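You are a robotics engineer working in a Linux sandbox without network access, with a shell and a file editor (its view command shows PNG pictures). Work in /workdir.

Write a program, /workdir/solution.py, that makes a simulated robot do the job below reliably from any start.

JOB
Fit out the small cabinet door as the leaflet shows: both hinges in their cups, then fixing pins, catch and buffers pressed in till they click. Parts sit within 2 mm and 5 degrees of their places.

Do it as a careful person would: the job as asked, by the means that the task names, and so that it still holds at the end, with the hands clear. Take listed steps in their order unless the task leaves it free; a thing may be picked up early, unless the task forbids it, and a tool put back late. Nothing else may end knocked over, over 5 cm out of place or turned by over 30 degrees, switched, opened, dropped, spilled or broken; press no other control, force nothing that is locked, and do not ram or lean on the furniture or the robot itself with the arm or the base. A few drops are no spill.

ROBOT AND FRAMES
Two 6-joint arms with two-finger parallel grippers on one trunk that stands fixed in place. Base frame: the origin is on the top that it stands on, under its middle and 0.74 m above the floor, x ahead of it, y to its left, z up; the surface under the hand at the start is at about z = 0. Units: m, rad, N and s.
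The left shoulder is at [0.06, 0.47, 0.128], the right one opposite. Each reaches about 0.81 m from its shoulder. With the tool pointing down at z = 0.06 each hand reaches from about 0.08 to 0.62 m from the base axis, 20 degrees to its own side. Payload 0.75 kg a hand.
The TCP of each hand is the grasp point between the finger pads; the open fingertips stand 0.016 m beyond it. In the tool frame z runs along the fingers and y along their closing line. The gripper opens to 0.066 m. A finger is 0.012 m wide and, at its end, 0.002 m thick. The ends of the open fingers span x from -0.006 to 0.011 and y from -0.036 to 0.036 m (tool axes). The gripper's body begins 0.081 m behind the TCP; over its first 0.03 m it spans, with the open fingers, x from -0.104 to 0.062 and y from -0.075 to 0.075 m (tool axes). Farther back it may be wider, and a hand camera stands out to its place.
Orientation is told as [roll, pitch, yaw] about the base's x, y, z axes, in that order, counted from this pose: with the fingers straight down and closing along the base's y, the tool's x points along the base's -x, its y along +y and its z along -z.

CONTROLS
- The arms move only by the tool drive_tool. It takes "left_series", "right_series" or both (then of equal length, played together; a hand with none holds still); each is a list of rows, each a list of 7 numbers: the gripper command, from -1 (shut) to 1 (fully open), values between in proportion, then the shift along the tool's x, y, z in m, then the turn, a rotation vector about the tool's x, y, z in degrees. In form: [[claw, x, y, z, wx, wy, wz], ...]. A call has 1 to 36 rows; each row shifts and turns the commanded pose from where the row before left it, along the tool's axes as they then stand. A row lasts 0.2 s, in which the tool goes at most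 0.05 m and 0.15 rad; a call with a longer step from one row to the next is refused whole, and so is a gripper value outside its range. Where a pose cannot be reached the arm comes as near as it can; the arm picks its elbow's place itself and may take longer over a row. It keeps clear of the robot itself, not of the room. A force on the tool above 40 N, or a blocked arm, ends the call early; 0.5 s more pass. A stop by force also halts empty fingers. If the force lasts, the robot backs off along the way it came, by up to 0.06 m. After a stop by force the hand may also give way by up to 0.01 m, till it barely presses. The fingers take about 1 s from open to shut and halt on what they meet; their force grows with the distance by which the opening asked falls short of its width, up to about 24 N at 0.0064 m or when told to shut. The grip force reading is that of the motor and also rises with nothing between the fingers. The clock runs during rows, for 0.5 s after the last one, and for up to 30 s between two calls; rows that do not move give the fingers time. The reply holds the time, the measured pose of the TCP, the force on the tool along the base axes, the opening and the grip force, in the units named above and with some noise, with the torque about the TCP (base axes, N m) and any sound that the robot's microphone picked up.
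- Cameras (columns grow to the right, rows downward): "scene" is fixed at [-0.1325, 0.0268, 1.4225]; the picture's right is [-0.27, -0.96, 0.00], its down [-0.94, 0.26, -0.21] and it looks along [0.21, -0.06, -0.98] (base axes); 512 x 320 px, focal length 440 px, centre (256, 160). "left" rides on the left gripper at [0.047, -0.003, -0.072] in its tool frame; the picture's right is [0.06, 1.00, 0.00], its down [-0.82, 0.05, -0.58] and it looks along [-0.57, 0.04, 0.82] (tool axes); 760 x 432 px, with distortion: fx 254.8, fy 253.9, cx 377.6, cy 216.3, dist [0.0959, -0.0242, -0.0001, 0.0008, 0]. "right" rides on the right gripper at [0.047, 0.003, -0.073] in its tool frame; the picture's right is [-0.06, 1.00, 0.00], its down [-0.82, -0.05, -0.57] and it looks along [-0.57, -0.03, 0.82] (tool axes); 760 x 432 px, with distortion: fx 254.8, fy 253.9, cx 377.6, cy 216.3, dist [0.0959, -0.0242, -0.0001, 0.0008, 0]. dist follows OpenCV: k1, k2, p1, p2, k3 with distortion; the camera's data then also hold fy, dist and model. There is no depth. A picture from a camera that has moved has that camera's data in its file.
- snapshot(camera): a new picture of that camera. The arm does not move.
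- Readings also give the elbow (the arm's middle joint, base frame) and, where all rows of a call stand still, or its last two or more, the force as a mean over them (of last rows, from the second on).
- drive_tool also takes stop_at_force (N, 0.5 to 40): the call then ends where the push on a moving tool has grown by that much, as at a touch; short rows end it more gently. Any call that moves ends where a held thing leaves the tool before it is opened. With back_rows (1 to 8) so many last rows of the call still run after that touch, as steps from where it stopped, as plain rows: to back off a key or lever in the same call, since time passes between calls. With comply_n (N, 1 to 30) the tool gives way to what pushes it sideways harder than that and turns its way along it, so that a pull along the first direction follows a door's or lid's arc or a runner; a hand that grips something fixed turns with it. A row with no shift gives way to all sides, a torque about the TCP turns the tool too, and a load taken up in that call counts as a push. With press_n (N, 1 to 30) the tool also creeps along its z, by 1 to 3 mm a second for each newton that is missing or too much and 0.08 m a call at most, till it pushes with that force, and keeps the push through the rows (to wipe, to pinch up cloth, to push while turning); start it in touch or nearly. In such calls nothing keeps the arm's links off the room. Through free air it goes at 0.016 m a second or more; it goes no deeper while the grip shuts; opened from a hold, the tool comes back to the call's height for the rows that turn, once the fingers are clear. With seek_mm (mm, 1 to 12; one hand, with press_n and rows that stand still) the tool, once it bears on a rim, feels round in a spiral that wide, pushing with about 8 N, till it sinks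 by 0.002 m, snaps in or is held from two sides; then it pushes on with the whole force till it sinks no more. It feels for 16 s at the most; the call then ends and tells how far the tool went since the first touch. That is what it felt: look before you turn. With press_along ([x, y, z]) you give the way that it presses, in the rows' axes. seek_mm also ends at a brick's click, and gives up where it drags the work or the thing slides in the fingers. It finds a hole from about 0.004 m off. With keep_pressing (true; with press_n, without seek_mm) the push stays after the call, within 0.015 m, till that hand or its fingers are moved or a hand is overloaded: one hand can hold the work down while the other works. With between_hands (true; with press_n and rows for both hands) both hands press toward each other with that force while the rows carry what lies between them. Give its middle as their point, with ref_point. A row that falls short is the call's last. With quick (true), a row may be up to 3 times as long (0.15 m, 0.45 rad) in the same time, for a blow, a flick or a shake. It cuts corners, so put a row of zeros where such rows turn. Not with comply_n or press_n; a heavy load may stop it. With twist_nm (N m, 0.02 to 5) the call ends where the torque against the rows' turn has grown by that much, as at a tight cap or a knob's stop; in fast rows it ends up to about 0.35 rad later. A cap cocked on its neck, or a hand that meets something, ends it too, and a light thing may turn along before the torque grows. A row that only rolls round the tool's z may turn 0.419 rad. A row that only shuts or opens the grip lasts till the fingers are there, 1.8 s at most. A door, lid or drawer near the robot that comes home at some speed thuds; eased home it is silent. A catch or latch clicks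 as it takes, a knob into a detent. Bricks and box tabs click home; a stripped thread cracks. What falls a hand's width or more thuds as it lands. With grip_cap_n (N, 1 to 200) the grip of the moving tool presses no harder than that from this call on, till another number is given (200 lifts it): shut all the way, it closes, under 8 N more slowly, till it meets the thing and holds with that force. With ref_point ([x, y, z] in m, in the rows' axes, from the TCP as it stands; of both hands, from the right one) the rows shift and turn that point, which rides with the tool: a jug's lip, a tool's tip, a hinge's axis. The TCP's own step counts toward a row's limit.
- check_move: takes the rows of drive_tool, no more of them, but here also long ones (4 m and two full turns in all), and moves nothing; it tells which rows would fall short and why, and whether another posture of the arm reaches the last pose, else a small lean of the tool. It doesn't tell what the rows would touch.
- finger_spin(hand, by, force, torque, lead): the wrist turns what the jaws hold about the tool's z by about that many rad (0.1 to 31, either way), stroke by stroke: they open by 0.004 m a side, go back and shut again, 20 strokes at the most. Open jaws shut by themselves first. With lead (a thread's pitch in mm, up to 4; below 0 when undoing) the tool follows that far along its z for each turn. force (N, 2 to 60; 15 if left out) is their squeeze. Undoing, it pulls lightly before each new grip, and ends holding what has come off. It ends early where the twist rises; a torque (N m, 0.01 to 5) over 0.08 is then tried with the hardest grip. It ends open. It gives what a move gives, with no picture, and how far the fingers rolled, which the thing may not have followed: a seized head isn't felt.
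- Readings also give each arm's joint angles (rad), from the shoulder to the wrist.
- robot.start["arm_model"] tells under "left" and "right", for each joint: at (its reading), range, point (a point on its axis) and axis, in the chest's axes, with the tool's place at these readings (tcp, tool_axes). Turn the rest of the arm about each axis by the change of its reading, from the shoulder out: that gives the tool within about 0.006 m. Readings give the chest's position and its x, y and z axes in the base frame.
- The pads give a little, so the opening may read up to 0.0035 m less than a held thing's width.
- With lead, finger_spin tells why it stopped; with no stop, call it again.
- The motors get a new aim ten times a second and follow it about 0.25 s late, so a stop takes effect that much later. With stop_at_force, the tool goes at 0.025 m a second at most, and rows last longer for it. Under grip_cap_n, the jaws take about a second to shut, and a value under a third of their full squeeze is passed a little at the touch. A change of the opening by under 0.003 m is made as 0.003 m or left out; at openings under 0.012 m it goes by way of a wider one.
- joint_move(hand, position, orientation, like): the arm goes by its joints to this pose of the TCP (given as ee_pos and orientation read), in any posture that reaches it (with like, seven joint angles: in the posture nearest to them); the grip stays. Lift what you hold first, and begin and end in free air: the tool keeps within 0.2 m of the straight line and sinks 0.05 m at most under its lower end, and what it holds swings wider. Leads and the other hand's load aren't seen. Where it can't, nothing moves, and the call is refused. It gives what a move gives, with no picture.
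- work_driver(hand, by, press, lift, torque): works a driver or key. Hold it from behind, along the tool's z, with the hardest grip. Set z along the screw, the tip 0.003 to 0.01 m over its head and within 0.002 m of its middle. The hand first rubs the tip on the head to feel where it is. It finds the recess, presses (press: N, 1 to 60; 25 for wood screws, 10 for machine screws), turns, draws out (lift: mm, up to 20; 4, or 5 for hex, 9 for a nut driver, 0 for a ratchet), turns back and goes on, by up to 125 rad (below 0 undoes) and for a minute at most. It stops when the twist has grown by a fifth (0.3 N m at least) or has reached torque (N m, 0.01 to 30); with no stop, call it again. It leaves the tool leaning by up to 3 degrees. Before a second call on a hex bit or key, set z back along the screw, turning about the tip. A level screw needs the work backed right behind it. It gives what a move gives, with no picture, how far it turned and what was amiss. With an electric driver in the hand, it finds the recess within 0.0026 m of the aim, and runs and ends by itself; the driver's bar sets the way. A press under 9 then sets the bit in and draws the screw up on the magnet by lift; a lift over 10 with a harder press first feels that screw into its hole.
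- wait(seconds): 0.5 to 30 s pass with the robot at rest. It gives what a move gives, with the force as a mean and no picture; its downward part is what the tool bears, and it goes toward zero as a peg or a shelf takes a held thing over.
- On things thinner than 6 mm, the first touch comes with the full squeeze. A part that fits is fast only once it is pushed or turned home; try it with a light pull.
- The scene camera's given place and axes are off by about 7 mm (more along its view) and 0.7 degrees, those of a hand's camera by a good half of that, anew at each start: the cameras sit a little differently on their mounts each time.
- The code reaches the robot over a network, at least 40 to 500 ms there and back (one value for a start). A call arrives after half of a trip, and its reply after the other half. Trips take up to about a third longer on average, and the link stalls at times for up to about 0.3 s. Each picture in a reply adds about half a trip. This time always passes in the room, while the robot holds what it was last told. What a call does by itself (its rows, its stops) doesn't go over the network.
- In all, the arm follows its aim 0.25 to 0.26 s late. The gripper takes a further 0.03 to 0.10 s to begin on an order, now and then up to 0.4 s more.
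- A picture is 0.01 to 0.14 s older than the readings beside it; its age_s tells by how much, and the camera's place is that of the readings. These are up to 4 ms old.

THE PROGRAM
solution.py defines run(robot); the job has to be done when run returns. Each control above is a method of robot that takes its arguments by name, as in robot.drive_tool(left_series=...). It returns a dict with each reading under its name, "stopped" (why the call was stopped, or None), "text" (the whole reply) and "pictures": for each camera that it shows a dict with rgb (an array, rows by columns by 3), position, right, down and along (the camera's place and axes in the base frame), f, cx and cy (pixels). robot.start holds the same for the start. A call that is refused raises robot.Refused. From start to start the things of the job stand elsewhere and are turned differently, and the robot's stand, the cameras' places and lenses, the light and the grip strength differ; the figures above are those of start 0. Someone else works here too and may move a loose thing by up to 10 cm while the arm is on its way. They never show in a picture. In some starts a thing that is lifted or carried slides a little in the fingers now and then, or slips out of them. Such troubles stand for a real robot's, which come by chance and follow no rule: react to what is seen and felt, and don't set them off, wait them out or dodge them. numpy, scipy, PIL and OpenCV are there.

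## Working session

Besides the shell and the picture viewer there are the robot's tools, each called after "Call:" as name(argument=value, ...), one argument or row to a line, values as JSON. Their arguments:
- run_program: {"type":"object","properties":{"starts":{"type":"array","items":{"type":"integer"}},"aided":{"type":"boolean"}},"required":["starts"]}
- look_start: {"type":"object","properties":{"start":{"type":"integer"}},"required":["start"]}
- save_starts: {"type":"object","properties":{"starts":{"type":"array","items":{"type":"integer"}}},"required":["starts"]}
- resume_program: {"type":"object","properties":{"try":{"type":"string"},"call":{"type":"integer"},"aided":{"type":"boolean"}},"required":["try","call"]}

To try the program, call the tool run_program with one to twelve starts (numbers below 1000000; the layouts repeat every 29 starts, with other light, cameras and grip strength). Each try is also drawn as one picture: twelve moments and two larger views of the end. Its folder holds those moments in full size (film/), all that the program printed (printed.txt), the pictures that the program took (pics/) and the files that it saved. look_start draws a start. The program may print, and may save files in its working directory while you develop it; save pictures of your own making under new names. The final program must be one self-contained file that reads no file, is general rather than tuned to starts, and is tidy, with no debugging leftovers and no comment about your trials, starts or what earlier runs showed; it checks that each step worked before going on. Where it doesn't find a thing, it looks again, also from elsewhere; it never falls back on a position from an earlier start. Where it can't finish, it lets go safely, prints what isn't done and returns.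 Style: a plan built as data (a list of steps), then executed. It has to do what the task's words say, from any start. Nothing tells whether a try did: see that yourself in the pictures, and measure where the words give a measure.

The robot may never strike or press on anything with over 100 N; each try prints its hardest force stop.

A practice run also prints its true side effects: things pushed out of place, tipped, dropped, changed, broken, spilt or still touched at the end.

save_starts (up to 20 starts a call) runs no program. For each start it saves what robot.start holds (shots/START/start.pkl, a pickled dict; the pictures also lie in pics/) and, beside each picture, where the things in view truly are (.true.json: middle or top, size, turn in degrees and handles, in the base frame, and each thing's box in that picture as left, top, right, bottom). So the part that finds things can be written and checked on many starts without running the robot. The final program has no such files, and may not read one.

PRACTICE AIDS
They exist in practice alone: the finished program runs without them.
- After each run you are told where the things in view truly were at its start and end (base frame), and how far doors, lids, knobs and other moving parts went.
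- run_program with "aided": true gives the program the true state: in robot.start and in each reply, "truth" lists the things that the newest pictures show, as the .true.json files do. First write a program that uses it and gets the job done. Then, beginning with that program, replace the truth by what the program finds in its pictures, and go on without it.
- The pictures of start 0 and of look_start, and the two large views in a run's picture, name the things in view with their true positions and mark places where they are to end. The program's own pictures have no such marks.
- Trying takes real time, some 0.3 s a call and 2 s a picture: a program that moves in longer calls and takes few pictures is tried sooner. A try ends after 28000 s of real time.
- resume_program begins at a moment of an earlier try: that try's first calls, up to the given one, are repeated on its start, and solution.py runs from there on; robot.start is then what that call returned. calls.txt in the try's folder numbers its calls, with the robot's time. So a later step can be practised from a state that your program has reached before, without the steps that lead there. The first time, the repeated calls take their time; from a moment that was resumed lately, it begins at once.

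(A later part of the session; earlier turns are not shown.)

```bash
cd /workdir && cat src/30_view.py src/40_door.py src/50_parts.py
```

```text
# ---------------------------------------------------------------- pictures

OPENING = 0.066
# A finger's sections from its base to its tip in the tool's axes, mm: z, x from and to, inner and outer face.
FINGER = np.array([(-81, -24, 22, 3, 24), (-55, -24, 31, 3, 24), (-47, -22, 29, 3, 23),
                   (-35, -18, 21, 3, 20), (16, -2.5, 8.5, 0, 1.5)])


@cache
def shut_finger(depths, across):
    sections = [[np.interp(z, FINGER[:, 0], column) for column in FINGER.T] for z in depths]
    return np.array([(x, y, z) for z, first, last, *faces in sections
                     for x in np.linspace(first, last, across) for y in faces]) * MM


def finger_points(width, side, depths, across=2):
    """Points on both faces of a finger at the given tool z (mm)."""
    return (shut_finger(depths, across) + Y * width / 2) * [1, side, 1]


def camera_pose(picture):
    left, _, right = np.linalg.svd(np.array([picture["right"], picture["down"], picture["along"]]).T)
    return frame(picture["position"], left @ right)


class View:
    """A hand camera's picture with the pose that it was taken from."""

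    def __init__(self, picture, pose, q, mount, width, white=(1, 1, 1)):
        self.rgb = (picture["rgb"] / white).astype(np.float32)
        self.focal = np.array([picture["f"], picture.get("fy", picture["f"])])
        self.centre = np.array([picture["cx"], picture["cy"]])
        self.distortion = np.array(picture.get("dist", np.zeros(5)), float)
        self.pose, self.q, self.mount, self.width = pose, q, mount, width

    def project(self, points, pose=None):
        """Pixels of points; those that the lens cannot see land far outside the picture."""
        pose = self.pose if pose is None else pose
        local = (points - pose[:3, 3]) @ pose[:3, :3]
        depth = np.maximum(local[..., 2], 0.005)
        x, y = local[..., 0] / depth, local[..., 1] / depth
        spread = np.minimum(x * x + y * y, 3.0)
        k1, k2, p1, p2, k3 = self.distortion
        gain = 1 + spread * (k1 + spread * (k2 + spread * k3))
        bent = np.stack([x * gain + 2 * p1 * x * y + p2 * (spread + 2 * x * x),
                         y * gain + 2 * p2 * x * y + p1 * (spread + 2 * y * y)], -1)
        return bent * self.focal + self.centre

    def on_level(self, pixel, height):
        """Where the ray through a pixel meets a horizontal plane."""
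        matrix = np.array([[self.focal[0], 0, self.centre[0]], [0, self.focal[1], self.centre[1]], [0, 0, 1]])
        flat = cv2.undistortPoints(np.array([[pixel]], float), matrix, self.distortion)[0, 0]
        ray = self.pose[:3, :3] @ np.r_[flat, 1]
        return self.pose[:3, 3] + ray * (height - self.pose[2, 3]) / min(ray[2], -1e-3)

    def filled(self, outlines, grow=0):
        """A mask of the picture with these outlines filled in and grown by some pixels."""
        mask = np.zeros(self.rgb.shape[:2], np.uint8)
        for outline in outlines:
            cv2.fillPoly(mask, [np.int32(np.clip(outline, -4000, 4000) * 16)], 1, shift=4)
        return cv2.dilate(mask, np.ones((2 * grow + 1,) * 2)).astype(np.float32)

    def around(self, points):
        """The outline of a convex body, from those of its points that are in front of the camera."""
        ahead = points[(points - self.pose[:3, 3]) @ self.pose[:3, 2] > 0.01]
        return cv2.convexHull(np.float32(self.project(ahead))) if len(ahead) else np.zeros((1, 1, 2))

    @cached_property
    def free(self):
        """1 where the hand's own fingers do not hide the scene."""
        sections = [self.project(finger_points(self.width, side, depths), self.mount)
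                    for side in (1, -1) for depths in ((16, -35), (-35, -47, -55, -81))]
        return 1 - self.filled([cv2.convexHull(np.float32(section)) for section in sections], 3)

    @cached_property
    def light(self):
        return cv2.GaussianBlur(self.rgb.mean(axis=2), (0, 0), 0.6)

    @cached_property
    def tints(self):
        red, green, blue = cv2.split(np.log(cv2.GaussianBlur(self.rgb, (0, 0), 1.0) + 6))
        return red - blue, red + blue - 2 * green

    @property
    def warmth(self):
        """High on all wood, near zero on grey things."""
        return self.tints[0]

    @property
    def redness(self):
        """Near zero on the table, above it on the catch, below it on the yellow racks."""
        return self.tints[1]


def sample(image, pixels, outside=np.nan):
    """Interpolated image values at an array of pixels."""
    flat = np.reshape(pixels, (-1, 2)).astype(np.float32)
    padded = np.resize(flat, (len(flat) // 1000 + 1, 1000, 2))
    values = cv2.remap(image, padded[..., 0], padded[..., 1], cv2.INTER_LINEAR, borderValue=(outside,) * 4)
    return values.reshape(-1, *image.shape[2:])[:len(flat)].reshape(np.shape(pixels)[:-1] + image.shape[2:])


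def saturation(rgb):
    return np.ptp(rgb, axis=-1) / (rgb.max(axis=-1) + 8)


# ---------------------------------------------------------------- the door
# Its axes: origin in the middle of its top face, x toward the hinge edge, z up.

DOOR_HALF = np.array([0.105, 0.150])
DOOR_TOP = 0.018
CUPS = [np.array([0.0826, y, 0]) for y in (0.090, -0.090)]
PIN_HOLES = [np.array([0.0716, y, 0]) for y in (0.116, 0.064, -0.116, -0.064)]
CATCH_HOLES = [np.array([-0.0816, y, 0]) for y in (0.016, -0.016)]
BUFFER_HOLES = [np.array([-0.0876, y, 0]) for y in (0.130, -0.130)]


def door_outline():
    """Points on the top face's edges and hole rims, with normals that lead off the face."""
    points, normals = [], []
    for along, across in ((0, 1), (1, 0)):
        for sign, offset in itertools.product((1, -1), np.arange(0.004, 2 * DOOR_HALF[along], 0.004)):
            normals.append(sign * np.eye(3)[across])
            points.append(normals[-1] * DOOR_HALF[across] + np.eye(3)[along] * (offset - DOOR_HALF[along]))
    rims = ((CUPS, 0.0184, 32), (PIN_HOLES, 0.0039, 12), (CATCH_HOLES, 0.0034, 12), (BUFFER_HOLES, 0.0049, 12))
    for centres, radius, count in rims:
        for centre, angle in itertools.product(centres, np.arange(count) * 2 * np.pi / count):
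            normals.append(-heading(angle))
            points.append(centre + radius * heading(angle))
    return np.array(points), np.array(normals)


DOOR_POINTS, DOOR_NORMALS = door_outline()
DOOR_RIM = np.concatenate([np.linspace(a, b, 20) for a, b in itertools.pairwise(
    np.array([(1, 1, 0), (-1, 1, 0), (-1, -1, 0), (1, -1, 0), (1, 1, 0)]) * np.r_[DOOR_HALF, 0])])


def over_door(door, place, margin=0.0):
    return bool(np.all(np.abs(carry(inverse(door), place)[:2]) < DOOR_HALF + margin))


def rough_door(view):
    """The door's pose that best matches the pale patch on the wood, and the share that matches."""
    coloured = saturation(view.rgb) > 0.24
    pale = (~coloured & (view.rgb.min(axis=2) > 110)).astype(np.float32) - coloured
    grid = np.stack(np.meshgrid(np.linspace(-1.2, 1.2, 18), np.linspace(-1.2, 1.2, 24), [0]), -1).reshape(-1, 3)
    sign = np.where(np.abs(grid).max(axis=1) < 1, 1.0, -1.0)
    grid[:, :2] *= DOOR_HALF
    best, best_score = None, -np.inf
    places = np.array(list(itertools.product(np.arange(0.2, 0.42, 0.006), np.arange(-0.16, 0.16, 0.006),
                                             [DOOR_TOP])))
    for yaw in np.arange(-15, 16, 3) * DEG:
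        scores = sample(pale, view.project(places[:, None] + grid @ rot(UP * yaw).T), 0) @ sign / len(grid)
        if scores.max() > best_score:
            best, best_score = frame(places[scores.argmax()], rot(UP * yaw)), scores.max()
    return best, best_score


def door_edges(view, pose, points, normals, reach):
    """Near each projected point: the step from the white face to wood, its normal, and if found."""
    pixels = view.project(points, pose)
    along = view.project(points + np.cross(UP, normals) * MM, pose) - pixels
    across = unit(along[:, ::-1] * [1, -1])
    across *= np.sign(np.sum(across * (view.project(points + normals * MM, pose) - pixels), axis=1))[:, None]
    offsets = np.arange(-reach - 3, reach + 3.1, 0.5)
    profile = sample(view.rgb, pixels[:, None] + offsets[:, None] * across[:, None])
    white, colour = profile.min(axis=2), saturation(profile)
    step = white[:, 4:-8] - white[:, 8:-4]
    plausible = ((colour[:, :-12] < 0.2) & (colour[:, 12:] > 0.27)
                 & (white[:, :-12] > 70) & (white[:, 12:] < 0.75 * white[:, :-12]))
    score = np.nan_to_num(np.where(plausible, step, 0))
    peak = np.clip(score.argmax(axis=1), 1, step.shape[1] - 2)
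    rows = np.arange(len(points))
    before, top, after = (step[rows, peak + k] for k in (-1, 0, 1))
    found = (score[rows, peak] > 15) & (top >= before) & (top >= after)
    offset = offsets[6:-6][peak] + 0.25 * (before - after) / (before - 2 * top + after - 1e-6)
    return pixels + across * offset[:, None], across, found


def sight_door(view, door, shift, turn, hidden=()):
    """Measure the camera's pose on the door, given how far off it may be and the outlines that hide the door.

    Gives the pose, the information that the picture holds on it, and the number of edge points.
    """
    points, normals = carry(door, DOOR_POINTS), DOOR_NORMALS @ door[:3, :3].T
    shown = sample(view.free * (1 - view.filled(hidden, 4)), view.project(points), 1) > 0.5
    points, normals = points[shown], normals[shown]
    prior = np.diag(np.r_[[shift] * 3, [turn] * 3, 0.3] ** -2.0)
    widest = np.clip(2.5 * view.focal[0] * (turn + shift / max(view.pose[2, 3], 0.08)), 4, 36)
    pose, bloom = view.pose, 0.0
    for reach in np.round(np.geomspace(widest, 2.5, int(2 + widest / 7))):
        edges, across, found = door_edges(view, pose, points, normals, reach)
        if found.sum() < 12:
            return view.pose, np.zeros((6, 6)), 0
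        edges, across, seen = edges[found], across[found], points[found]
        for tolerance in reach / np.array([2, 3.5, 5, 6.5]):
            miss, slope = gradient(lambda d: np.sum((view.project(seen, nudged(pose, d[:6])) - edges) * across,
                                                    axis=1) + bloom + d[6], 7)
            trust = 1 / (1 + (miss / tolerance) ** 2) / max(0.4, tolerance) ** 2
            information = slope.T @ (slope * trust[:, None])
            strayed = np.r_[twist_between(view.pose, pose), bloom]
            step = -np.linalg.solve(information + prior, slope.T @ (trust * miss) + prior @ strayed)
            pose, bloom = nudged(pose, step[:6]), bloom + step[6]
    coupled = information[:6, 6]
    information = information[:6, :6] - np.outer(coupled, coupled) / (information[6, 6] + prior[6, 6])
    return pose, information, int(np.sum(np.abs(miss) < 0.7))


# ---------------------------------------------------------------- the parts
# A part's axes: z runs up out of its hole, and the origin is in the face that it is seated on.

@dataclass(eq=False)
class Grip:
    """Where the fingers can close on a part, in millimetres, and how well it holds there."""
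    centre: tuple
    axis: np.ndarray
    width: float
    merit: float = 1.0


def round_grips(head, shaft, length, middle):
    """Grips on a round part that lies with its x up, given its diameters; the lesser ones are for tight places."""
    places = ((5.5, head, 1.0), (0, head, 0.45), (10.5, head, 0.4), (-9.5, shaft, 0.3))
    rolls = ((0, 1.0), (13, 0.6), (-13, 0.6), (24, 0.3), (-24, 0.3))
    return ([Grip((0, 0, z), heading((90 + roll) * DEG), width, merit * upright)
             for z, width, merit in places for roll, upright in rolls]
            + [Grip((0, y, middle), UP, length, merit) for y, merit in ((0, 0.4), (2.5, 0.2), (-2.5, 0.2))])


@dataclass(eq=False)
class Kind:
    name: str
    solids: list            # convex pieces, as points
    rests: list             # the ways that it lies on a level face, as turns; the usual one first
    grips: list             # the first one is the one that it is fitted with
    leans: tuple            # the hand's lean in degrees when it takes the part to fit it
    proud: float = 0.0      # how far it stands out of its seat till it is pressed
    symmetry: int = 1       # in how many turns about its z it looks the same
    faces: list = None      # the pieces that show in a picture, where others mirror the table
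    marks: list = ()        # round marks and holes on those faces
    colour: str = "grey"
    tone: tuple = (0, 9)    # how light it looks against the door's white

    def __post_init__(self):
        self.faces = self.faces or self.solids
        self.points = np.concatenate(self.solids)
        self.boxes = np.array([[solid.min(axis=0), solid.max(axis=0)] for solid in self.solids])
        self.corners = np.concatenate([block(*box.T / MM) for box in self.boxes])
        self.middle = (self.points.min(axis=0) + self.points.max(axis=0)) / 2
        self.radius = np.linalg.norm(self.points - self.middle, axis=1).max()
        self.depth, self.top = -self.points[:, 2].min(), self.points[:, 2].max()

    def lying(self, place, yaw, rest=0):
        """The pose with its middle over a place on a level face."""
        axes = rot(UP * yaw) @ self.rests[rest]
        lift = -np.min(self.points @ axes[2])
        return frame(place + UP * lift - (axes @ self.middle) * [1, 1, 0], axes)

    def righted(self, pose, up=UP):
        """Of the poses that look the same, the one whose x points most nearly up."""
        step = 2 * np.pi / self.symmetry
        return pose @ frame(axes=rot(UP * step * np.round(bearing(up @ pose[:3, :3]) / step)))


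ON_SIDE = rot(-Y * np.pi / 2)
FLANGE = np.concatenate([turned([(4.3, 0), (4.3, 2)], x, y, 12) for x in (-15.8, -6.4) for y in (-30.3, 30.3)])
HINGE = Kind("hinge", [turned([(17.5, -11.5), (17.5, 0)]), FLANGE, block((3.6, 55.4), (-8.1, 8.1), (4, 18.8))],
             rests=[np.eye(3), rot(Y * 24 * DEG)],
             grips=[*(Grip((x, 0, 13), Y, 16.2, merit) for x, merit in ((23, 1.0), (36, 0.6), (48, 0.3))),
                    *(Grip((-11.1, y, 1), X, 18, 0.25) for y in (28, -28))],
             leans=(25, 19, 30, 12),
             faces=[block((3.6, 55.4), (-8.1, 8.1), [18.8]), FLANGE],
             marks=[turned([(3.6, 2)], -11, y) for y in (26, -26)] + [turned([(3.9, 18.8)], x) for x in (27.5, 45.4)])
PIN = Kind("pin", [turned([(6, 0), (6, 9), (5.3, 10)]), turned([(3, 0), (3, -9.5), (1.1, -12.6)])],
           rests=[ON_SIDE], grips=round_grips(12, 6, 22.6, -1.3), leans=(52, 49), proud=0.0065,
           symmetry=360, colour="black", tone=(0, 0.32))
BUFFER = Kind("buffer", [turned([(7.5, 0), (7.5, 8.6), (4, 10.5)]), turned([(4, 0), (4, -7), (2.5, -9)])],
              rests=[ON_SIDE], grips=round_grips(15, 8, 19.5, 0.75), leans=(52, 49), proud=0.0025,
              symmetry=360, tone=(0.36, 0.85))
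CATCH_CASE = [block((-8, 8), (-23, 23), (0, 12.4)), *(turned([(2.5, 0), (2.5, -7), (0.8, -10)], 0, y) for y in (16, -16))]
CATCH = Kind("catch", [*CATCH_CASE, block((-5, 5), (-14, 14), (12.4, 13.6))], rests=[ON_SIDE],
             grips=[Grip((0, 0, 7), Y, 46), Grip((0, 0, 6.8), UP, 13.6), Grip((0, 0, 6.2), X, 16),
                    Grip((0, 0, 1), Y, 46, 0.4), Grip((0, 0, 12), Y, 46, 0.4),
                    *(Grip((0, y, 1.8), UP, 23.6, 0.3) for y in (16, -16))],
             leans=(52, 49), proud=0.003, symmetry=2, faces=CATCH_CASE, colour="red")
KINDS = [HINGE, CATCH, BUFFER, PIN]


@dataclass(eq=False)
class Part:
    kind: Kind
    pose: np.ndarray
    match: float = 0.0      # the share of its outline that the pictures bore out

    @property
    def place(self):
        return carry(self.pose, self.kind.middle)

    @property
    def bodies(self):
        return [carry(self.pose, solid) for solid in self.kind.solids]

    @property
    def bottom(self):
        return carry(self.pose, self.kind.points)[:, 2].min()


def hull(pixels):
    """Indices of the points on their convex outline, in the order that keeps it on the right."""
    return cv2.convexHull(np.float32(pixels), returnPoints=False)[:, 0]


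def outline(view, kind, pose):
    """Points of a part that lie on an edge in the picture, and the edge's outward direction there."""
    rings = [piece[hull(view.project(carry(pose, piece)))] for piece in [*kind.faces, *kind.marks]]
    corners = [view.project(carry(pose, ring)) for ring in rings]
    sides = [np.roll(ring, -1, axis=0) - ring for ring in corners]
    normals = [unit(side[:, ::-1] * [1, -1]) for side in sides]
    points, across = [], []
    for index, ring in enumerate(rings):
        lengths = np.r_[0, np.cumsum(np.linalg.norm(sides[index], axis=1))]
        count = int(np.clip(lengths[-1] / 2.5, 8, 90))
        at = np.interp((np.arange(count) + 0.5) / count * lengths[-1], lengths, np.arange(len(lengths)))
        first, share = np.minimum(at.astype(int), len(ring) - 1), at[:, None] % 1
        spots = ring[first] * (1 - share) + np.roll(ring, -1, axis=0)[first] * share
        beyond = view.project(carry(pose, spots)) + normals[index][first]
        shown = np.ones(count, bool)
        for other in range(len(kind.faces) if index < len(kind.faces) else 0):
            depth = np.einsum("nmi,mi->nm", beyond[:, None] - corners[other], normals[other]).max(axis=1)
            shown &= (depth > 0.5) | (other == index)
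        points.append(spots[shown])
        across.append(normals[index][first][shown])
    return np.concatenate(points), np.concatenate(across)


def part_edges(view, kind, pixels, across, reach):
    """Near each pixel of an outline: the offset of the clearest edge, its strength, and if it is in view."""
    offsets = np.arange(-reach - 1.5, reach + 1.6, 0.5)
    spots = pixels[:, None] + offsets[:, None] * across[:, None]
    light, tint = sample(view.light, spots, 0), sample(-2.5 * view.redness if kind.colour == "red" else view.warmth, spots, 0)
    step = (light[:, 4:] - light[:, :-4]) / (light.mean(axis=1, keepdims=True) + 15)
    step = (step if kind.colour == "black" else np.abs(step)) + 1.2 * (tint[:, 4:] - tint[:, :-4])
    rows = np.arange(len(pixels))
    peak = 1 + np.argmax(step[:, 1:-1] * (1 - 0.4 * (offsets[3:-3] / reach) ** 2), axis=1)
    before, top, after = (step[rows, peak + k] for k in (-1, 0, 1))
    offset = offsets[2:-2][peak] + np.clip(0.25 * (before - after) / np.minimum(before - 2 * top + after, -1e-6), -0.5, 0.5)
    return offset, top, sample(view.free, pixels, 0) > 0.99


def fit_part(views, kind, pose, spread, reach=4.0):
    """Bring a pose onto the edges in some views; spread is how far it may be off, as a 6 x 6 root."""
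    guess, bloom = pose, 0.0
    prior = np.diag(np.r_[np.zeros(6), 0.4 ** -2])
    prior[:6, :6] = np.linalg.inv(spread @ spread.T)
    for reach in np.round(np.geomspace(reach, 2, 2 + int(reach / 2)) * 2) / 2:
        seen = []
        for view in views:
            points, across = outline(view, kind, pose)
            pixels = view.project(carry(pose, points))
            offset, strength, shown = part_edges(view, kind, pixels, across, reach)
            seen.append((view, points[shown], (pixels + offset[:, None] * across)[shown], across[shown],
                         ramp(strength[shown], 0.03, 0.12), shown.mean()))

        def misses(change):
            moved = nudged(pose, change[:6])
            return np.concatenate([np.sum((view.project(carry(moved, points)) - edges) * across, axis=1)
                                   for view, points, edges, across, *_ in seen]) + bloom + change[6]

        clear = np.concatenate([entry[4] for entry in seen])
        if len(clear) < 8:
            return Part(kind, guess)
        for tolerance in reach / np.array([2, 3, 4]):
            miss, slope = gradient(misses, 7)
            trust = 0.5 * clear / (1 + (miss / tolerance) ** 2) / tolerance ** 2
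            step = -np.linalg.solve(slope.T @ (slope * trust[:, None]) + prior,
                                    slope.T @ (trust * miss) + prior @ np.r_[twist_between(guess, pose), bloom])
            pose, bloom = nudged(pose, step[:6]), bloom + step[6]
    in_view = max(entry[5] for entry in seen)
    return Part(kind, pose, np.mean(clear * (np.abs(miss) < 1.0)) * ramp(in_view, 0.2, 0.8))


def silhouette(view, kind, pose):
    return [cv2.convexHull(np.float32(view.project(carry(pose, face)))) for face in kind.faces]


def likeness(view, kind, on_door):
    """For each pixel, from 0 to 1, how much it looks like this kind of part and not like what lies under it."""
    if kind.colour == "red":
        return ramp(view.redness, 0.04, 0.10) * view.free
    white = cv2.morphologyEx(view.light, cv2.MORPH_CLOSE, np.ones((61, 61)))
    stands_out = ramp(view.light / (white + 1), 0.93, 0.78)
    if kind is HINGE:
        rough = cv2.morphologyEx(view.light, cv2.MORPH_GRADIENT, np.ones((3, 3))) / (white + 1)
        stands_out = cv2.morphologyEx(ramp(rough, 0.04, 0.08) * on_door * view.free, cv2.MORPH_CLOSE, np.ones((15, 15)))
    grey = ramp(view.warmth, 0.32, 0.16) * ramp(view.redness, -0.14, -0.08)
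    return (grey * np.where(on_door, stands_out, 1) * view.free).astype(np.float32)


def edge_field(light):
    """The edges' directions as doubled angles, so that their sign does not count."""
    slope = (cv2.Sobel(light, -1, 1, 0) + 1j * cv2.Sobel(light, -1, 0, 1)) / 8
    doubled = (slope / (np.abs(slope) + 1e-6)) ** 2 * ramp(np.abs(slope) / (light + 15), 0.01, 0.04)
    return cv2.GaussianBlur(np.dstack([doubled.real, doubled.imag]).astype(np.float32), (0, 0), 1.5)


def match_blob(view, kind, features, box, level):
    """The lying poses that best explain the patch in a box of the picture, each with its score."""
    centre = box[:2] + box[2:] / 2
    found = []
    for rest, yaw in itertools.product(range(len(kind.rests)), np.arange(0, 360, 10 if kind is HINGE else 15) * DEG):
        pose = kind.lying(UP * level, yaw, rest)
        height = carry(pose, np.concatenate(kind.faces).mean(axis=0))[2]
        start = view.on_level(centre, height)
        pose = shifted(pose, start * [1, 1, 0])
        shapes = silhouette(view, kind, pose)
        corners = np.concatenate(shapes)[:, 0]
        low = np.floor(corners.min(axis=0)) - 5
        size = np.int32(corners.max(axis=0) - low + 6)
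        if size.max() > 360:
            continue
        inside = np.zeros(size[::-1], np.float32)
        for shape in shapes:
            cv2.fillPoly(inside, [np.int32((shape - low) * 16)], 1, shift=4)
        around = cv2.dilate(inside, np.ones((7, 7))) - inside
        edges = edge_field(100 * inside + 50)
        template = np.dstack([inside / inside.sum() - 0.7 * around / around.sum(), 0.6 * edges / np.sum(edges ** 2)])
        play = np.int32(np.abs(box[2:] - size + 10) / 2 + 0.12 * size + 2)
        window = cv2.warpAffine(features, np.c_[np.eye(2), play - low], tuple(size + 2 * play), flags=cv2.INTER_NEAREST)
        _, score, _, shift = cv2.minMaxLoc(cv2.matchTemplate(window, template, cv2.TM_CCORR))
        found.append((score, shifted(pose, view.on_level(centre + shift - play, height) - start)))
    return sorted(found, key=lambda entry: -entry[0])


def resemblance(view, part, like):
    """How well the pixels within a part's outline suit it, from 0 to 1."""
    shapes = silhouette(view, part.kind, part.pose)
    inside = view.filled(shapes) * view.free > 0
    around = (view.filled(shapes, 14) - view.filled(shapes, 6)) * view.free > 0
    if not inside.any() or not around.any():
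        return 0.0
    white = view.light * np.where(view.warmth > 0.2, np.where(view.redness < -0.05, 1.4, 2.2), 1)
    tone = np.median(view.light[inside]) / (np.percentile(white[around], 65) + 1)
    darkest, lightest = part.kind.tone
    return (ramp(like[inside].mean(), 0.3, 0.7)
            * ramp(tone, darkest - 0.15, darkest) * ramp(tone, lightest + 0.15, lightest))


def best_first(parts):
    return sorted(parts, key=lambda part: -part.match)


def distinct(parts):
    """Of parts that take up the same room, only the first."""
    def clash(first, second):
        return (np.linalg.norm((first.place - second.place)[:2]) < 0.009
                or box_distance(carry(inverse(first.pose), second.place[None]), first.kind.boxes)[0] < 0.004)

    kept = []
    for part in parts:
        if not any(clash(other, part) for other in kept):
            kept.append(part)
    return kept


def levelled(part, level):
    """The part lying flat on a level face where it nearly does; else None."""
    for rest in part.kind.rests:
        tilt = np.cross(part.pose[:3, :3] @ rest[2], UP)
        pose = nudged(part.pose, np.r_[0, 0, 0, tilt])
        pose = shifted(pose, part.place - carry(pose, part.kind.middle))
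        gap = Part(part.kind, pose).bottom - level
        if np.linalg.norm(tilt) * part.kind.radius < 0.0025 and abs(gap) < 0.0025:
            return shifted(pose, -UP * gap)
    return None


def find_parts(view, door, wanted, kinds):
    """The parts that lie loose in a view, at places for which wanted(place) holds."""
    on_door = view.filled([view.around(carry(door, DOOR_RIM))], 2)
    edges = edge_field(view.light) * view.free[..., None]
    found = []
    for kind in kinds:
        like = likeness(view, kind, on_door)
        joined = cv2.morphologyEx(np.uint8(like > 0.6), cv2.MORPH_CLOSE, np.ones((9, 9) if kind is HINGE else (1, 1)))
        joined = cv2.morphologyEx(joined, cv2.MORPH_OPEN, np.ones((4, 4)))
        for *box, area in cv2.connectedComponentsWithStats(joined)[2][1:]:
            box = np.array(box, float)
            centre = box[:2] + box[2:] / 2
            level = DOOR_TOP if over_door(door, view.on_level(centre, DOOR_TOP)) else 0.0
            place = view.on_level(centre, level + 0.008)
            usual = sum(map(cv2.contourArea, silhouette(view, kind, kind.lying(place - UP * 0.008, 0))))
            if not 0.2 < area / (usual + 1) < 4 or not wanted(place):
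                continue
            for _ in range(1 + int(area / usual / 1.3)):
                tried = [fit_part([view], kind, pose, leeway(4, 1, 4, 10), 5 if kind is HINGE else 3)
                         for score, pose in match_blob(view, kind, np.dstack([like, edges]), box, level)[:3]
                         if score > 0.45]
                tried = [Part(kind, part.pose, part.match * resemblance(view, part, like)) for part in tried]
                part = max(tried, key=lambda part: part.match, default=None)
                if part is None or part.match < 0.4:
                    break
                like = like * (1 - view.filled(silhouette(view, kind, part.pose), 1))
                found.append(part)
    return found
```

```bash
cd /workdir && cat src/60_bench.py src/70_plan.py
```

```text
# ---------------------------------------------------------------- the bench

CELL = 0.002
GROUND = np.stack(np.meshgrid(np.arange(-0.1, 0.72, CELL), np.arange(-0.76, 0.76, CELL), [0.0],
                              indexing="ij"), -1)[:, :, 0]
RACK_TOP = 0.018
LEAFLET_HALF = np.array([0.0965, 0.21])
LEAFLET_TOP = 0.265
# The robot's round pieces: radius and height to keep clear of, and the radius that shows at the top.
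TRUNK = [(0.05, 0.008, 0.05), (0.045, 2.0, 0.045)]
ARM_FOOT = [(0.107, 0.082, 0.07), (0.064, 0.11, 0.06), (0.04, 0.17, 0.04)]
LINK_RADII = np.array([0.045, 0.04, 0.04, 0.04, 0.04, 0.045, 0.04, 0.032])
FINGER_DEPTHS = (16, 13, 9, 4, -2, -9, -17, -26, -35, -47, -55, -68, -81)
# The gripper's rail, its motor block and its camera, as balls in the tool's axes.
BODY = np.vstack([np.insert(block((-32, 0, 32), np.linspace(-75, 75, 9), (-81, -115)), 3, 0.004, axis=1),
                  np.insert(block((-104, -88, -70, -50), (-25, -8, 8, 25), (-81, -108, -135)), 3, 0.004, axis=1),
                  np.array([[56, -8, -85, 17], [56, 8, -85, 17]]) * MM])


def on_ground(image, points):
    return sample(image, (points[..., 1::-1] - GROUND[0, 0, 1::-1]) / CELL, 0)


def opened(mask, width):
    return cv2.morphologyEx(np.uint8(mask), cv2.MORPH_OPEN, np.ones((width, width)))


def convex_patches(mask, smallest):
    """A mask with its small patches left out and the others filled to their convex outlines."""
    filled = np.zeros(mask.shape, np.uint8)
    for contour in cv2.findContours(mask, cv2.RETR_EXTERNAL, cv2.CHAIN_APPROX_SIMPLE)[0]:
        if cv2.contourArea(contour) >= smallest:
            cv2.fillPoly(filled, [cv2.convexHull(contour)], 1)
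    return filled > 0


def outside(mask):
    """For each cell of the ground, how far it lies outside a mask; below 0 within it."""
    cells = ndimage.distance_transform_edt(~mask) - ndimage.distance_transform_edt(mask)
    return np.float32(CELL * (cells - 0.5 * np.sign(cells)))


def beside_or_above(aside, above):
    return np.hypot(np.maximum(aside, 0), np.maximum(above, 0)) + np.minimum(np.maximum(aside, above), 0)


class Bench:
    """What stands and lies on the table, as far as it has been seen."""

    def __init__(self, door, arms):
        self.door = door
        self.posts = np.array([(0, 0, *body) for body in TRUNK]
                              + [(*arm.shoulder[:2], *body) for arm in arms for body in ARM_FOOT])
        self.loose, self.fitted = [], []
        self.votes = np.zeros((3, *GROUND.shape[:2]))
        self.leaflet = door @ frame([DOOR_HALF[0] + LEAFLET_HALF[0] + 0.01, 0, -DOOR_TOP])
        self.leaflet_width = 0.34
        self.from_racks = np.ones(GROUND.shape[:2], np.float32)
        self.from_walls = outside(np.abs(GROUND[..., 1]) > 0.58)

    def add(self, view):
        """Let a picture vote on which cells are bare table and which are racks."""
        yellow = np.float32((view.warmth > 0.3) & (view.redness < -0.05))
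        wood = np.float32((view.warmth > 0.25) & (view.redness > -0.08))
        foot, top = view.project(GROUND + UP * 0.002), view.project(GROUND + UP * 0.012)
        steep = view.pose[2, 3] / np.linalg.norm(GROUND - view.pose[:3, 3], axis=2)
        weight = sample(view.free, foot, 0) * sample(view.free, top, 0) * steep ** 8
        self.votes += weight * np.array([np.ones_like(weight), sample(wood, foot, 0),
                                         sample(yellow, foot, 0) * sample(yellow, top, 0)])

    def map_out(self):
        """Turn the votes into racks, walls and the leaflet's place."""
        seen = self.votes[0] > 1e-4
        wood, yellow = self.votes[1:] / (self.votes[0] + 1e-9) > 0.5
        self.from_racks = outside(convex_patches(opened(yellow, 3), 20) & (self.from_rim(GROUND) > 0))
        nearest_seen = tuple(ndimage.distance_transform_edt(~seen, return_distances=False, return_indices=True))
        covered = opened(~(wood | yellow)[nearest_seen], 21) > 0
        walls = covered & (np.abs(GROUND[..., 1]) > 0.5) & (GROUND[..., 0] > 0.22)
        walls[GROUND[:, 0, 0] <= 0.22] = walls[np.abs(GROUND[:, 0, 0] - 0.25).argmin()]
        self.from_walls = outside(walls | (np.abs(GROUND[..., 1]) > 0.72))
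        self.find_leaflet(np.float32(covered) - 0.5)

    def find_leaflet(self, covered):
        """Match the front half of its foot to the covered patch behind the door."""
        grid = np.stack(np.meshgrid(np.arange(-0.021, 0.1, 0.006), np.arange(-0.249, 0.25, 0.006), [0]), -1)
        grid = grid.reshape(-1, 3)
        sign = np.where((grid[:, 0] > 0) & (np.abs(grid[:, 1]) < LEAFLET_HALF[1]), 1.0, -1.0)
        grid[:, 0] -= LEAFLET_HALF[0]
        best = np.r_[self.leaflet[:2, 3] + [0.05, 0], 0]
        for reach in (1.0, 0.2, 0.05):
            tried = best + np.array(list(itertools.product(np.linspace(-reach, reach, 11), repeat=3))) * [0.08, 0.2, 0.3]
            scores = [on_ground(covered, carry(frame([x, y, 0], rot(UP * yaw)), grid)) @ sign for x, y, yaw in tried]
            best = tried[np.argmax(scores)]
        self.leaflet, self.leaflet_width = frame([*best[:2], 0], rot(UP * best[2])), LEAFLET_HALF[1]

    def from_rim(self, points):
        """How far points lie outside the door's outline."""
        return np.max(np.abs(carry(inverse(self.door), points)[..., :2]) - DOOR_HALF, axis=-1)

    def level(self, points):
        """The height of the face under points."""
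        return np.where(self.from_rim(points) < 0, DOOR_TOP, 0.0)

    def from_leaflet(self, points):
        x, y, z = np.abs(carry(inverse(self.leaflet), points)).T
        slope = unit(np.array([LEAFLET_TOP, LEAFLET_HALF[0]]))
        return beside_or_above(y - self.leaflet_width,
                               np.maximum((x - LEAFLET_HALF[0]) * slope[0] + z * slope[1], z - LEAFLET_TOP))

    def from_tall(self, points):
        """How far points are from the walls and the leaflet, less a margin."""
        return np.minimum(on_ground(self.from_walls, points), self.from_leaflet(points)) - 0.004

    def from_robot(self, points):
        """How far points are from the robot's trunk and the feet of its arms."""
        aside = np.linalg.norm(points[:, None, :2] - self.posts[:, :2], axis=2) - self.posts[:, 2]
        return beside_or_above(aside, points[:, 2:] - self.posts[:, 3]).min(axis=1)

    def from_low(self, points, ignore=()):
        """How far points are from the racks, the door's sides and the parts."""
        rim = self.from_rim(points)
        distance = np.minimum(beside_or_above(on_ground(self.from_racks, points), points[:, 2] - RACK_TOP),
                              np.where(rim > 0, beside_or_above(rim, points[:, 2] - DOOR_TOP), 1))
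        for part in self.loose + self.fitted:
            near = np.linalg.norm(points - part.place, axis=1) < part.kind.radius + 0.04
            if near.any() and part.match > 0.5 and part not in ignore:
                apart = box_distance(carry(inverse(part.pose), points[near]), part.kind.boxes)
                distance[near] = np.minimum(distance[near], apart)
        return distance

    def bodies(self):
        """The leaflet and the robot's fixed pieces, each as points on a convex body."""
        heights = np.linspace(0, 1, 12)
        leaflet = np.array([(side * (1 - up) * LEAFLET_HALF[0], y * LEAFLET_HALF[1], up * LEAFLET_TOP)
                            for side in (1, -1) for y in np.linspace(-1, 1, 9) for up in heights])
        posts = [turned(np.linspace((radius - 4, 0), (shown, min(top, 400)), 12), x, y)
                 for x, y, radius, top, shown in self.posts / MM]
        return [carry(self.leaflet, leaflet), *posts]

    def could_lie(self, place):
        """Whether a loose part could be at this place."""
        point = np.r_[place[:2], 0.004][None]
        return -0.03 < place[0] < 0.66 and self.from_tall(point)[0] > 0.002 and self.from_robot(point)[0] > -0.002

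    def clearance(self, arm, q, width, held=None, ignore=()):
        """How much room the arm has to spare; its fingertips may come close to the face under them."""
        elbow, wrist, tool = arm.links(q)
        corner = arm.shoulder + rot(UP * q[0]) @ rot(Y * q[1]) @ UP * arm.upper * np.cos(arm.crook)
        links = np.vstack([np.linspace(elbow, wrist, 6), (wrist + tool[:3, 3] - 0.13 * tool[:3, 2]) / 2, corner])
        links = carry(arm.base_error(arm.calibration), links)
        spare = np.min(np.minimum(self.from_tall(links), links[:, 2] - 0.03) - LINK_RADII)

        fingers = np.concatenate([finger_points(width, side, FINGER_DEPTHS, 4) for side in (1, -1)])
        load = carry(held.pose, held.kind.corners) if held else np.zeros((0, 3))
        points = carry(arm.true_pose(q), np.concatenate([fingers, load, BODY[:, :3]]))
        points[:len(fingers), 2] += 0.004 * (fingers[:, 2] > 0.008)
        distance = np.min([points[:, 2] - self.level(points), self.from_tall(points), self.from_robot(points),
                           self.from_low(points, ignore)], axis=0)
        return min(spare, np.min(distance - np.r_[np.zeros(len(fingers) + len(load)), BODY[:, 3]]))


# ---------------------------------------------------------------- choosing poses and ways

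HOVER = 0.022               # how far over its work the hand stops to look
RELEASE_GAP = 0.004
# Bends of the shoulder and the elbow that lift a way over what is under it, the smallest first.
DETOURS = sorted((np.array([0, shoulder, elbow, 0, 0, 0]) for shoulder in (0, -0.07, -0.15, -0.3, -0.5, 0.15)
                  for elbow in (0, -0.08, -0.18, -0.35, -0.6, 0.2)), key=np.linalg.norm)


def ranked(options):
    """The options that have a score above zero in their first place, the best first."""
    return sorted((option for option in options if option[0] > 0), key=lambda option: -option[0])


def fingertip_height(tool, width):
    return min(carry(tool, finger_points(width, side, (16,)))[:, 2].min() for side in (1, -1))


@dataclass(eq=False)
class Hold:
    """One way for an arm to take a part."""
    arm: Arm
    grip: Grip
    flip: int
    lean: float
    gap: float

    @property
    def opening(self):
        return self.grip.width * MM + 2 * self.gap

    def tool(self, part):
        across = self.flip * part.pose[:3, :3] @ self.grip.axis
        down = unit(across[2] * across - UP)
        axes = np.c_[np.cross(across, down), across, down] @ rot(-Y * self.lean)
        contact = np.array([3 + 4 * self.lean, 0, 10]) * MM
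        tool = frame(carry(part.pose, np.array(self.grip.centre) * MM) - axes @ contact, axes)
        return shifted(tool, UP * max(0, part.bottom + 0.0012 - fingertip_height(tool, self.opening)))

    def held(self, part):
        """The part in the tool's axes."""
        return Part(part.kind, part.kind.righted(inverse(self.tool(part)) @ part.pose, -UP))


class Planner:
    """Lists what the arms can do on the bench, the easiest way first."""

    def __init__(self, bench, arms):
        self.bench, self.arms = bench, arms

    def ease(self, arm, tool, width, rise=0.0, ignore=(), room=0.006):
        """From 0 to 1, how freely the arm takes a pose, and the one that much over it."""
        joints = [arm.joints_for(shifted(tool, UP * height)) for height in {0.0, rise}]
        slack = ramp(min(map(arm.slack, joints)), 0.01, 0.15)
        return slack and np.sqrt(slack) * ramp(min(self.bench.clearance(arm, q, width, ignore=ignore)
                                                   for q in joints), 0.0005, room)

    def route(self, arm, goal, width, held=None):
        """The lowest way to some joint positions that keeps clear of things; None where there is none."""
        def room(q):
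            return self.bench.clearance(arm, q, width, held) if arm.slack(q) > -0.04 else -1.0

        shares = np.linspace(0, 1, 2 * len(arm.joint_line(arm.q, goal)) + 6)
        line = arm.q + shares[:, None] * (goal - arm.q)
        arch = np.sin(np.pi * shares) ** 0.8
        ends = np.interp(shares, [0, 0.15, 0.85, 1], [min(room(arm.q), 0.012), 0.012, 0.012, min(room(goal), 0.012)])
        for give, detour in itertools.product((0.002, 0.008), DETOURS):
            path = line + arch[:, None] * detour
            if all(room(path[k]) > ends[k] - give for k in np.argsort(-arch)):
                return arm.in_rows(path)
        return None

    def viewpoints(self, place, distance, arms, wish):
        """Tool poses that show a place from some distance; wish(arm, axes, ray) rates each from 0 to 1."""
        options = []
        for arm, azimuth, lean in itertools.product(arms, range(0, 360, 20), (12, 0, -12, -24, -36, -48, 25)):
            axes = tool_axes(bearing(place - arm.shoulder) + azimuth * DEG, lean * DEG)
            ray = axes @ rot(-Y * 12 * DEG) @ UP
            tool = frame(place - distance * ray - axes @ arm.mount()[:3, 3], axes)
            rating = wish(arm, axes, ray)
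            options.append((rating and rating * self.ease(arm, tool, OPENING, room=0.015), arm, tool))
        return ranked(options)

    def pickings(self, part, holds):
        return ranked((hold.grip.merit * self.ease(hold.arm, hold.tool(part), hold.opening, HOVER), hold)
                      for hold in holds)

    def fetchings(self, part):
        """Ways to take a part in order to move it."""
        options = []
        level = [grip for grip in part.kind.grips if abs(part.pose[2, :3] @ grip.axis) < 0.6]
        for grip in sorted(level, key=lambda grip: -grip.merit):
            if sum(score > grip.merit for score, _ in options) >= 6:
                break
            for arm, flip, lean in itertools.product(self.arms, (1, -1), (0, 12, -12, 24, -24, 36, -34, 48, -42)):
                holds = [Hold(arm, grip, flip, lean * DEG, gap * MM) for gap in (6.5, 4, 2.5)]
                options += [(score * np.cos(lean * DEG) ** 2, hold) for score, hold in self.pickings(part, holds)[:1]]
        return ranked(options)

    def seatings(self, arm, held, seat, width, ignore=()):
        """Ways to bring a held part to its seat, each as the seat's pose turned to suit."""
        options = []
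        for turn in np.arange(0, 360, max(15, 360 // held.kind.symmetry)) * DEG:
            goal = seat @ frame(axes=rot(UP * turn))
            tool = goal @ inverse(held.pose)
            tool = shifted(tool, UP * stop_height(tool, goal))
            options.append((self.ease(arm, tool, width + 2 * RELEASE_GAP, 0.03, ignore), goal))
        return ranked(options)

    def fitting_holds(self, part, seat):
        """The holds in which an arm can bring a part of this kind to a seat."""
        options = []
        for arm, (rank, lean) in itertools.product(self.arms, enumerate(part.kind.leans)):
            hold = Hold(arm, part.kind.grips[0], 1, lean * DEG, 0.0065)
            ways = self.seatings(arm, hold.held(Part(part.kind, part.kind.lying(np.zeros(3), 0))), seat,
                                 hold.grip.width * MM, [part])
            options.append((ways[0][0] * 0.9 ** rank if ways else 0, hold))
        return ranked(options)

    def spots(self, part, holds):
        """Free poses on the door for a part to lie in, rated by how well one of the holds takes it there."""
        options = []
        for x, y in itertools.product((-0.01, -0.04, 0.015), (0, -0.055, 0.055)):
            lying = [Part(part.kind, self.bench.door @ part.kind.lying(np.array([x, y, 0]), yaw))
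                     for yaw in np.arange(0, 360, 15) * DEG]
            scores = np.array([max((score * self.ease(hold.arm, hold.tool(spot), hold.opening, HOVER, [part])
                                    for score, hold in holds[:2]), default=0) for spot in lying])
            for spot, score in zip(lying, ndimage.minimum_filter1d(scores, 3, mode="wrap") + 0.3 * scores):
                room = self.bench.from_low(carry(spot.pose, spot.kind.corners), [part]).min()
                options.append(((score + 0.02) * ramp(room, 0.004, 0.02) * (1 - np.hypot(x, y)), spot.pose))
        return ranked(options)

    def placings(self, arm, held, width, spots, ignore=()):
        """Ways to lay a held part down in one of the spots."""
        options = [(0, None)]
        for score, spot in spots:
            if score > 0.7 * max(option[0] for option in options):
                tool = spot @ inverse(held.pose)
                options.append((score * self.ease(arm, tool, width + 2 * RELEASE_GAP, HOVER, ignore), spot))
        return ranked(options)

    def pressings(self, top):
        """Tool poses with the shut fingertips on a point."""
        options = []
        for arm, azimuth, lean, side in itertools.product(self.arms, range(0, 360, 30), (0, 12, 24), (0, 12, -12, 24, -24)):
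            axes = tool_axes(azimuth * DEG, lean * DEG, side * DEG)
            tool = frame(top - axes @ (np.array([3 + 4.5 * min(lean / 12, 1), 0, 16]) * MM), axes)
            upright = (-axes[2, 2]) ** 6 * (1 - 0.01 * lean)
            options.append((upright * self.ease(arm, shifted(tool, UP * 0.004), 0.0, 0.03), arm, tool))
        return ranked(options)


def stop_height(tool, seat):
    """How far short of its seat a part has to be let go, for the fingertips to stay off the face."""
    return max(0.0, seat[2, 3] + 0.0012 - fingertip_height(tool, 0.02))
```

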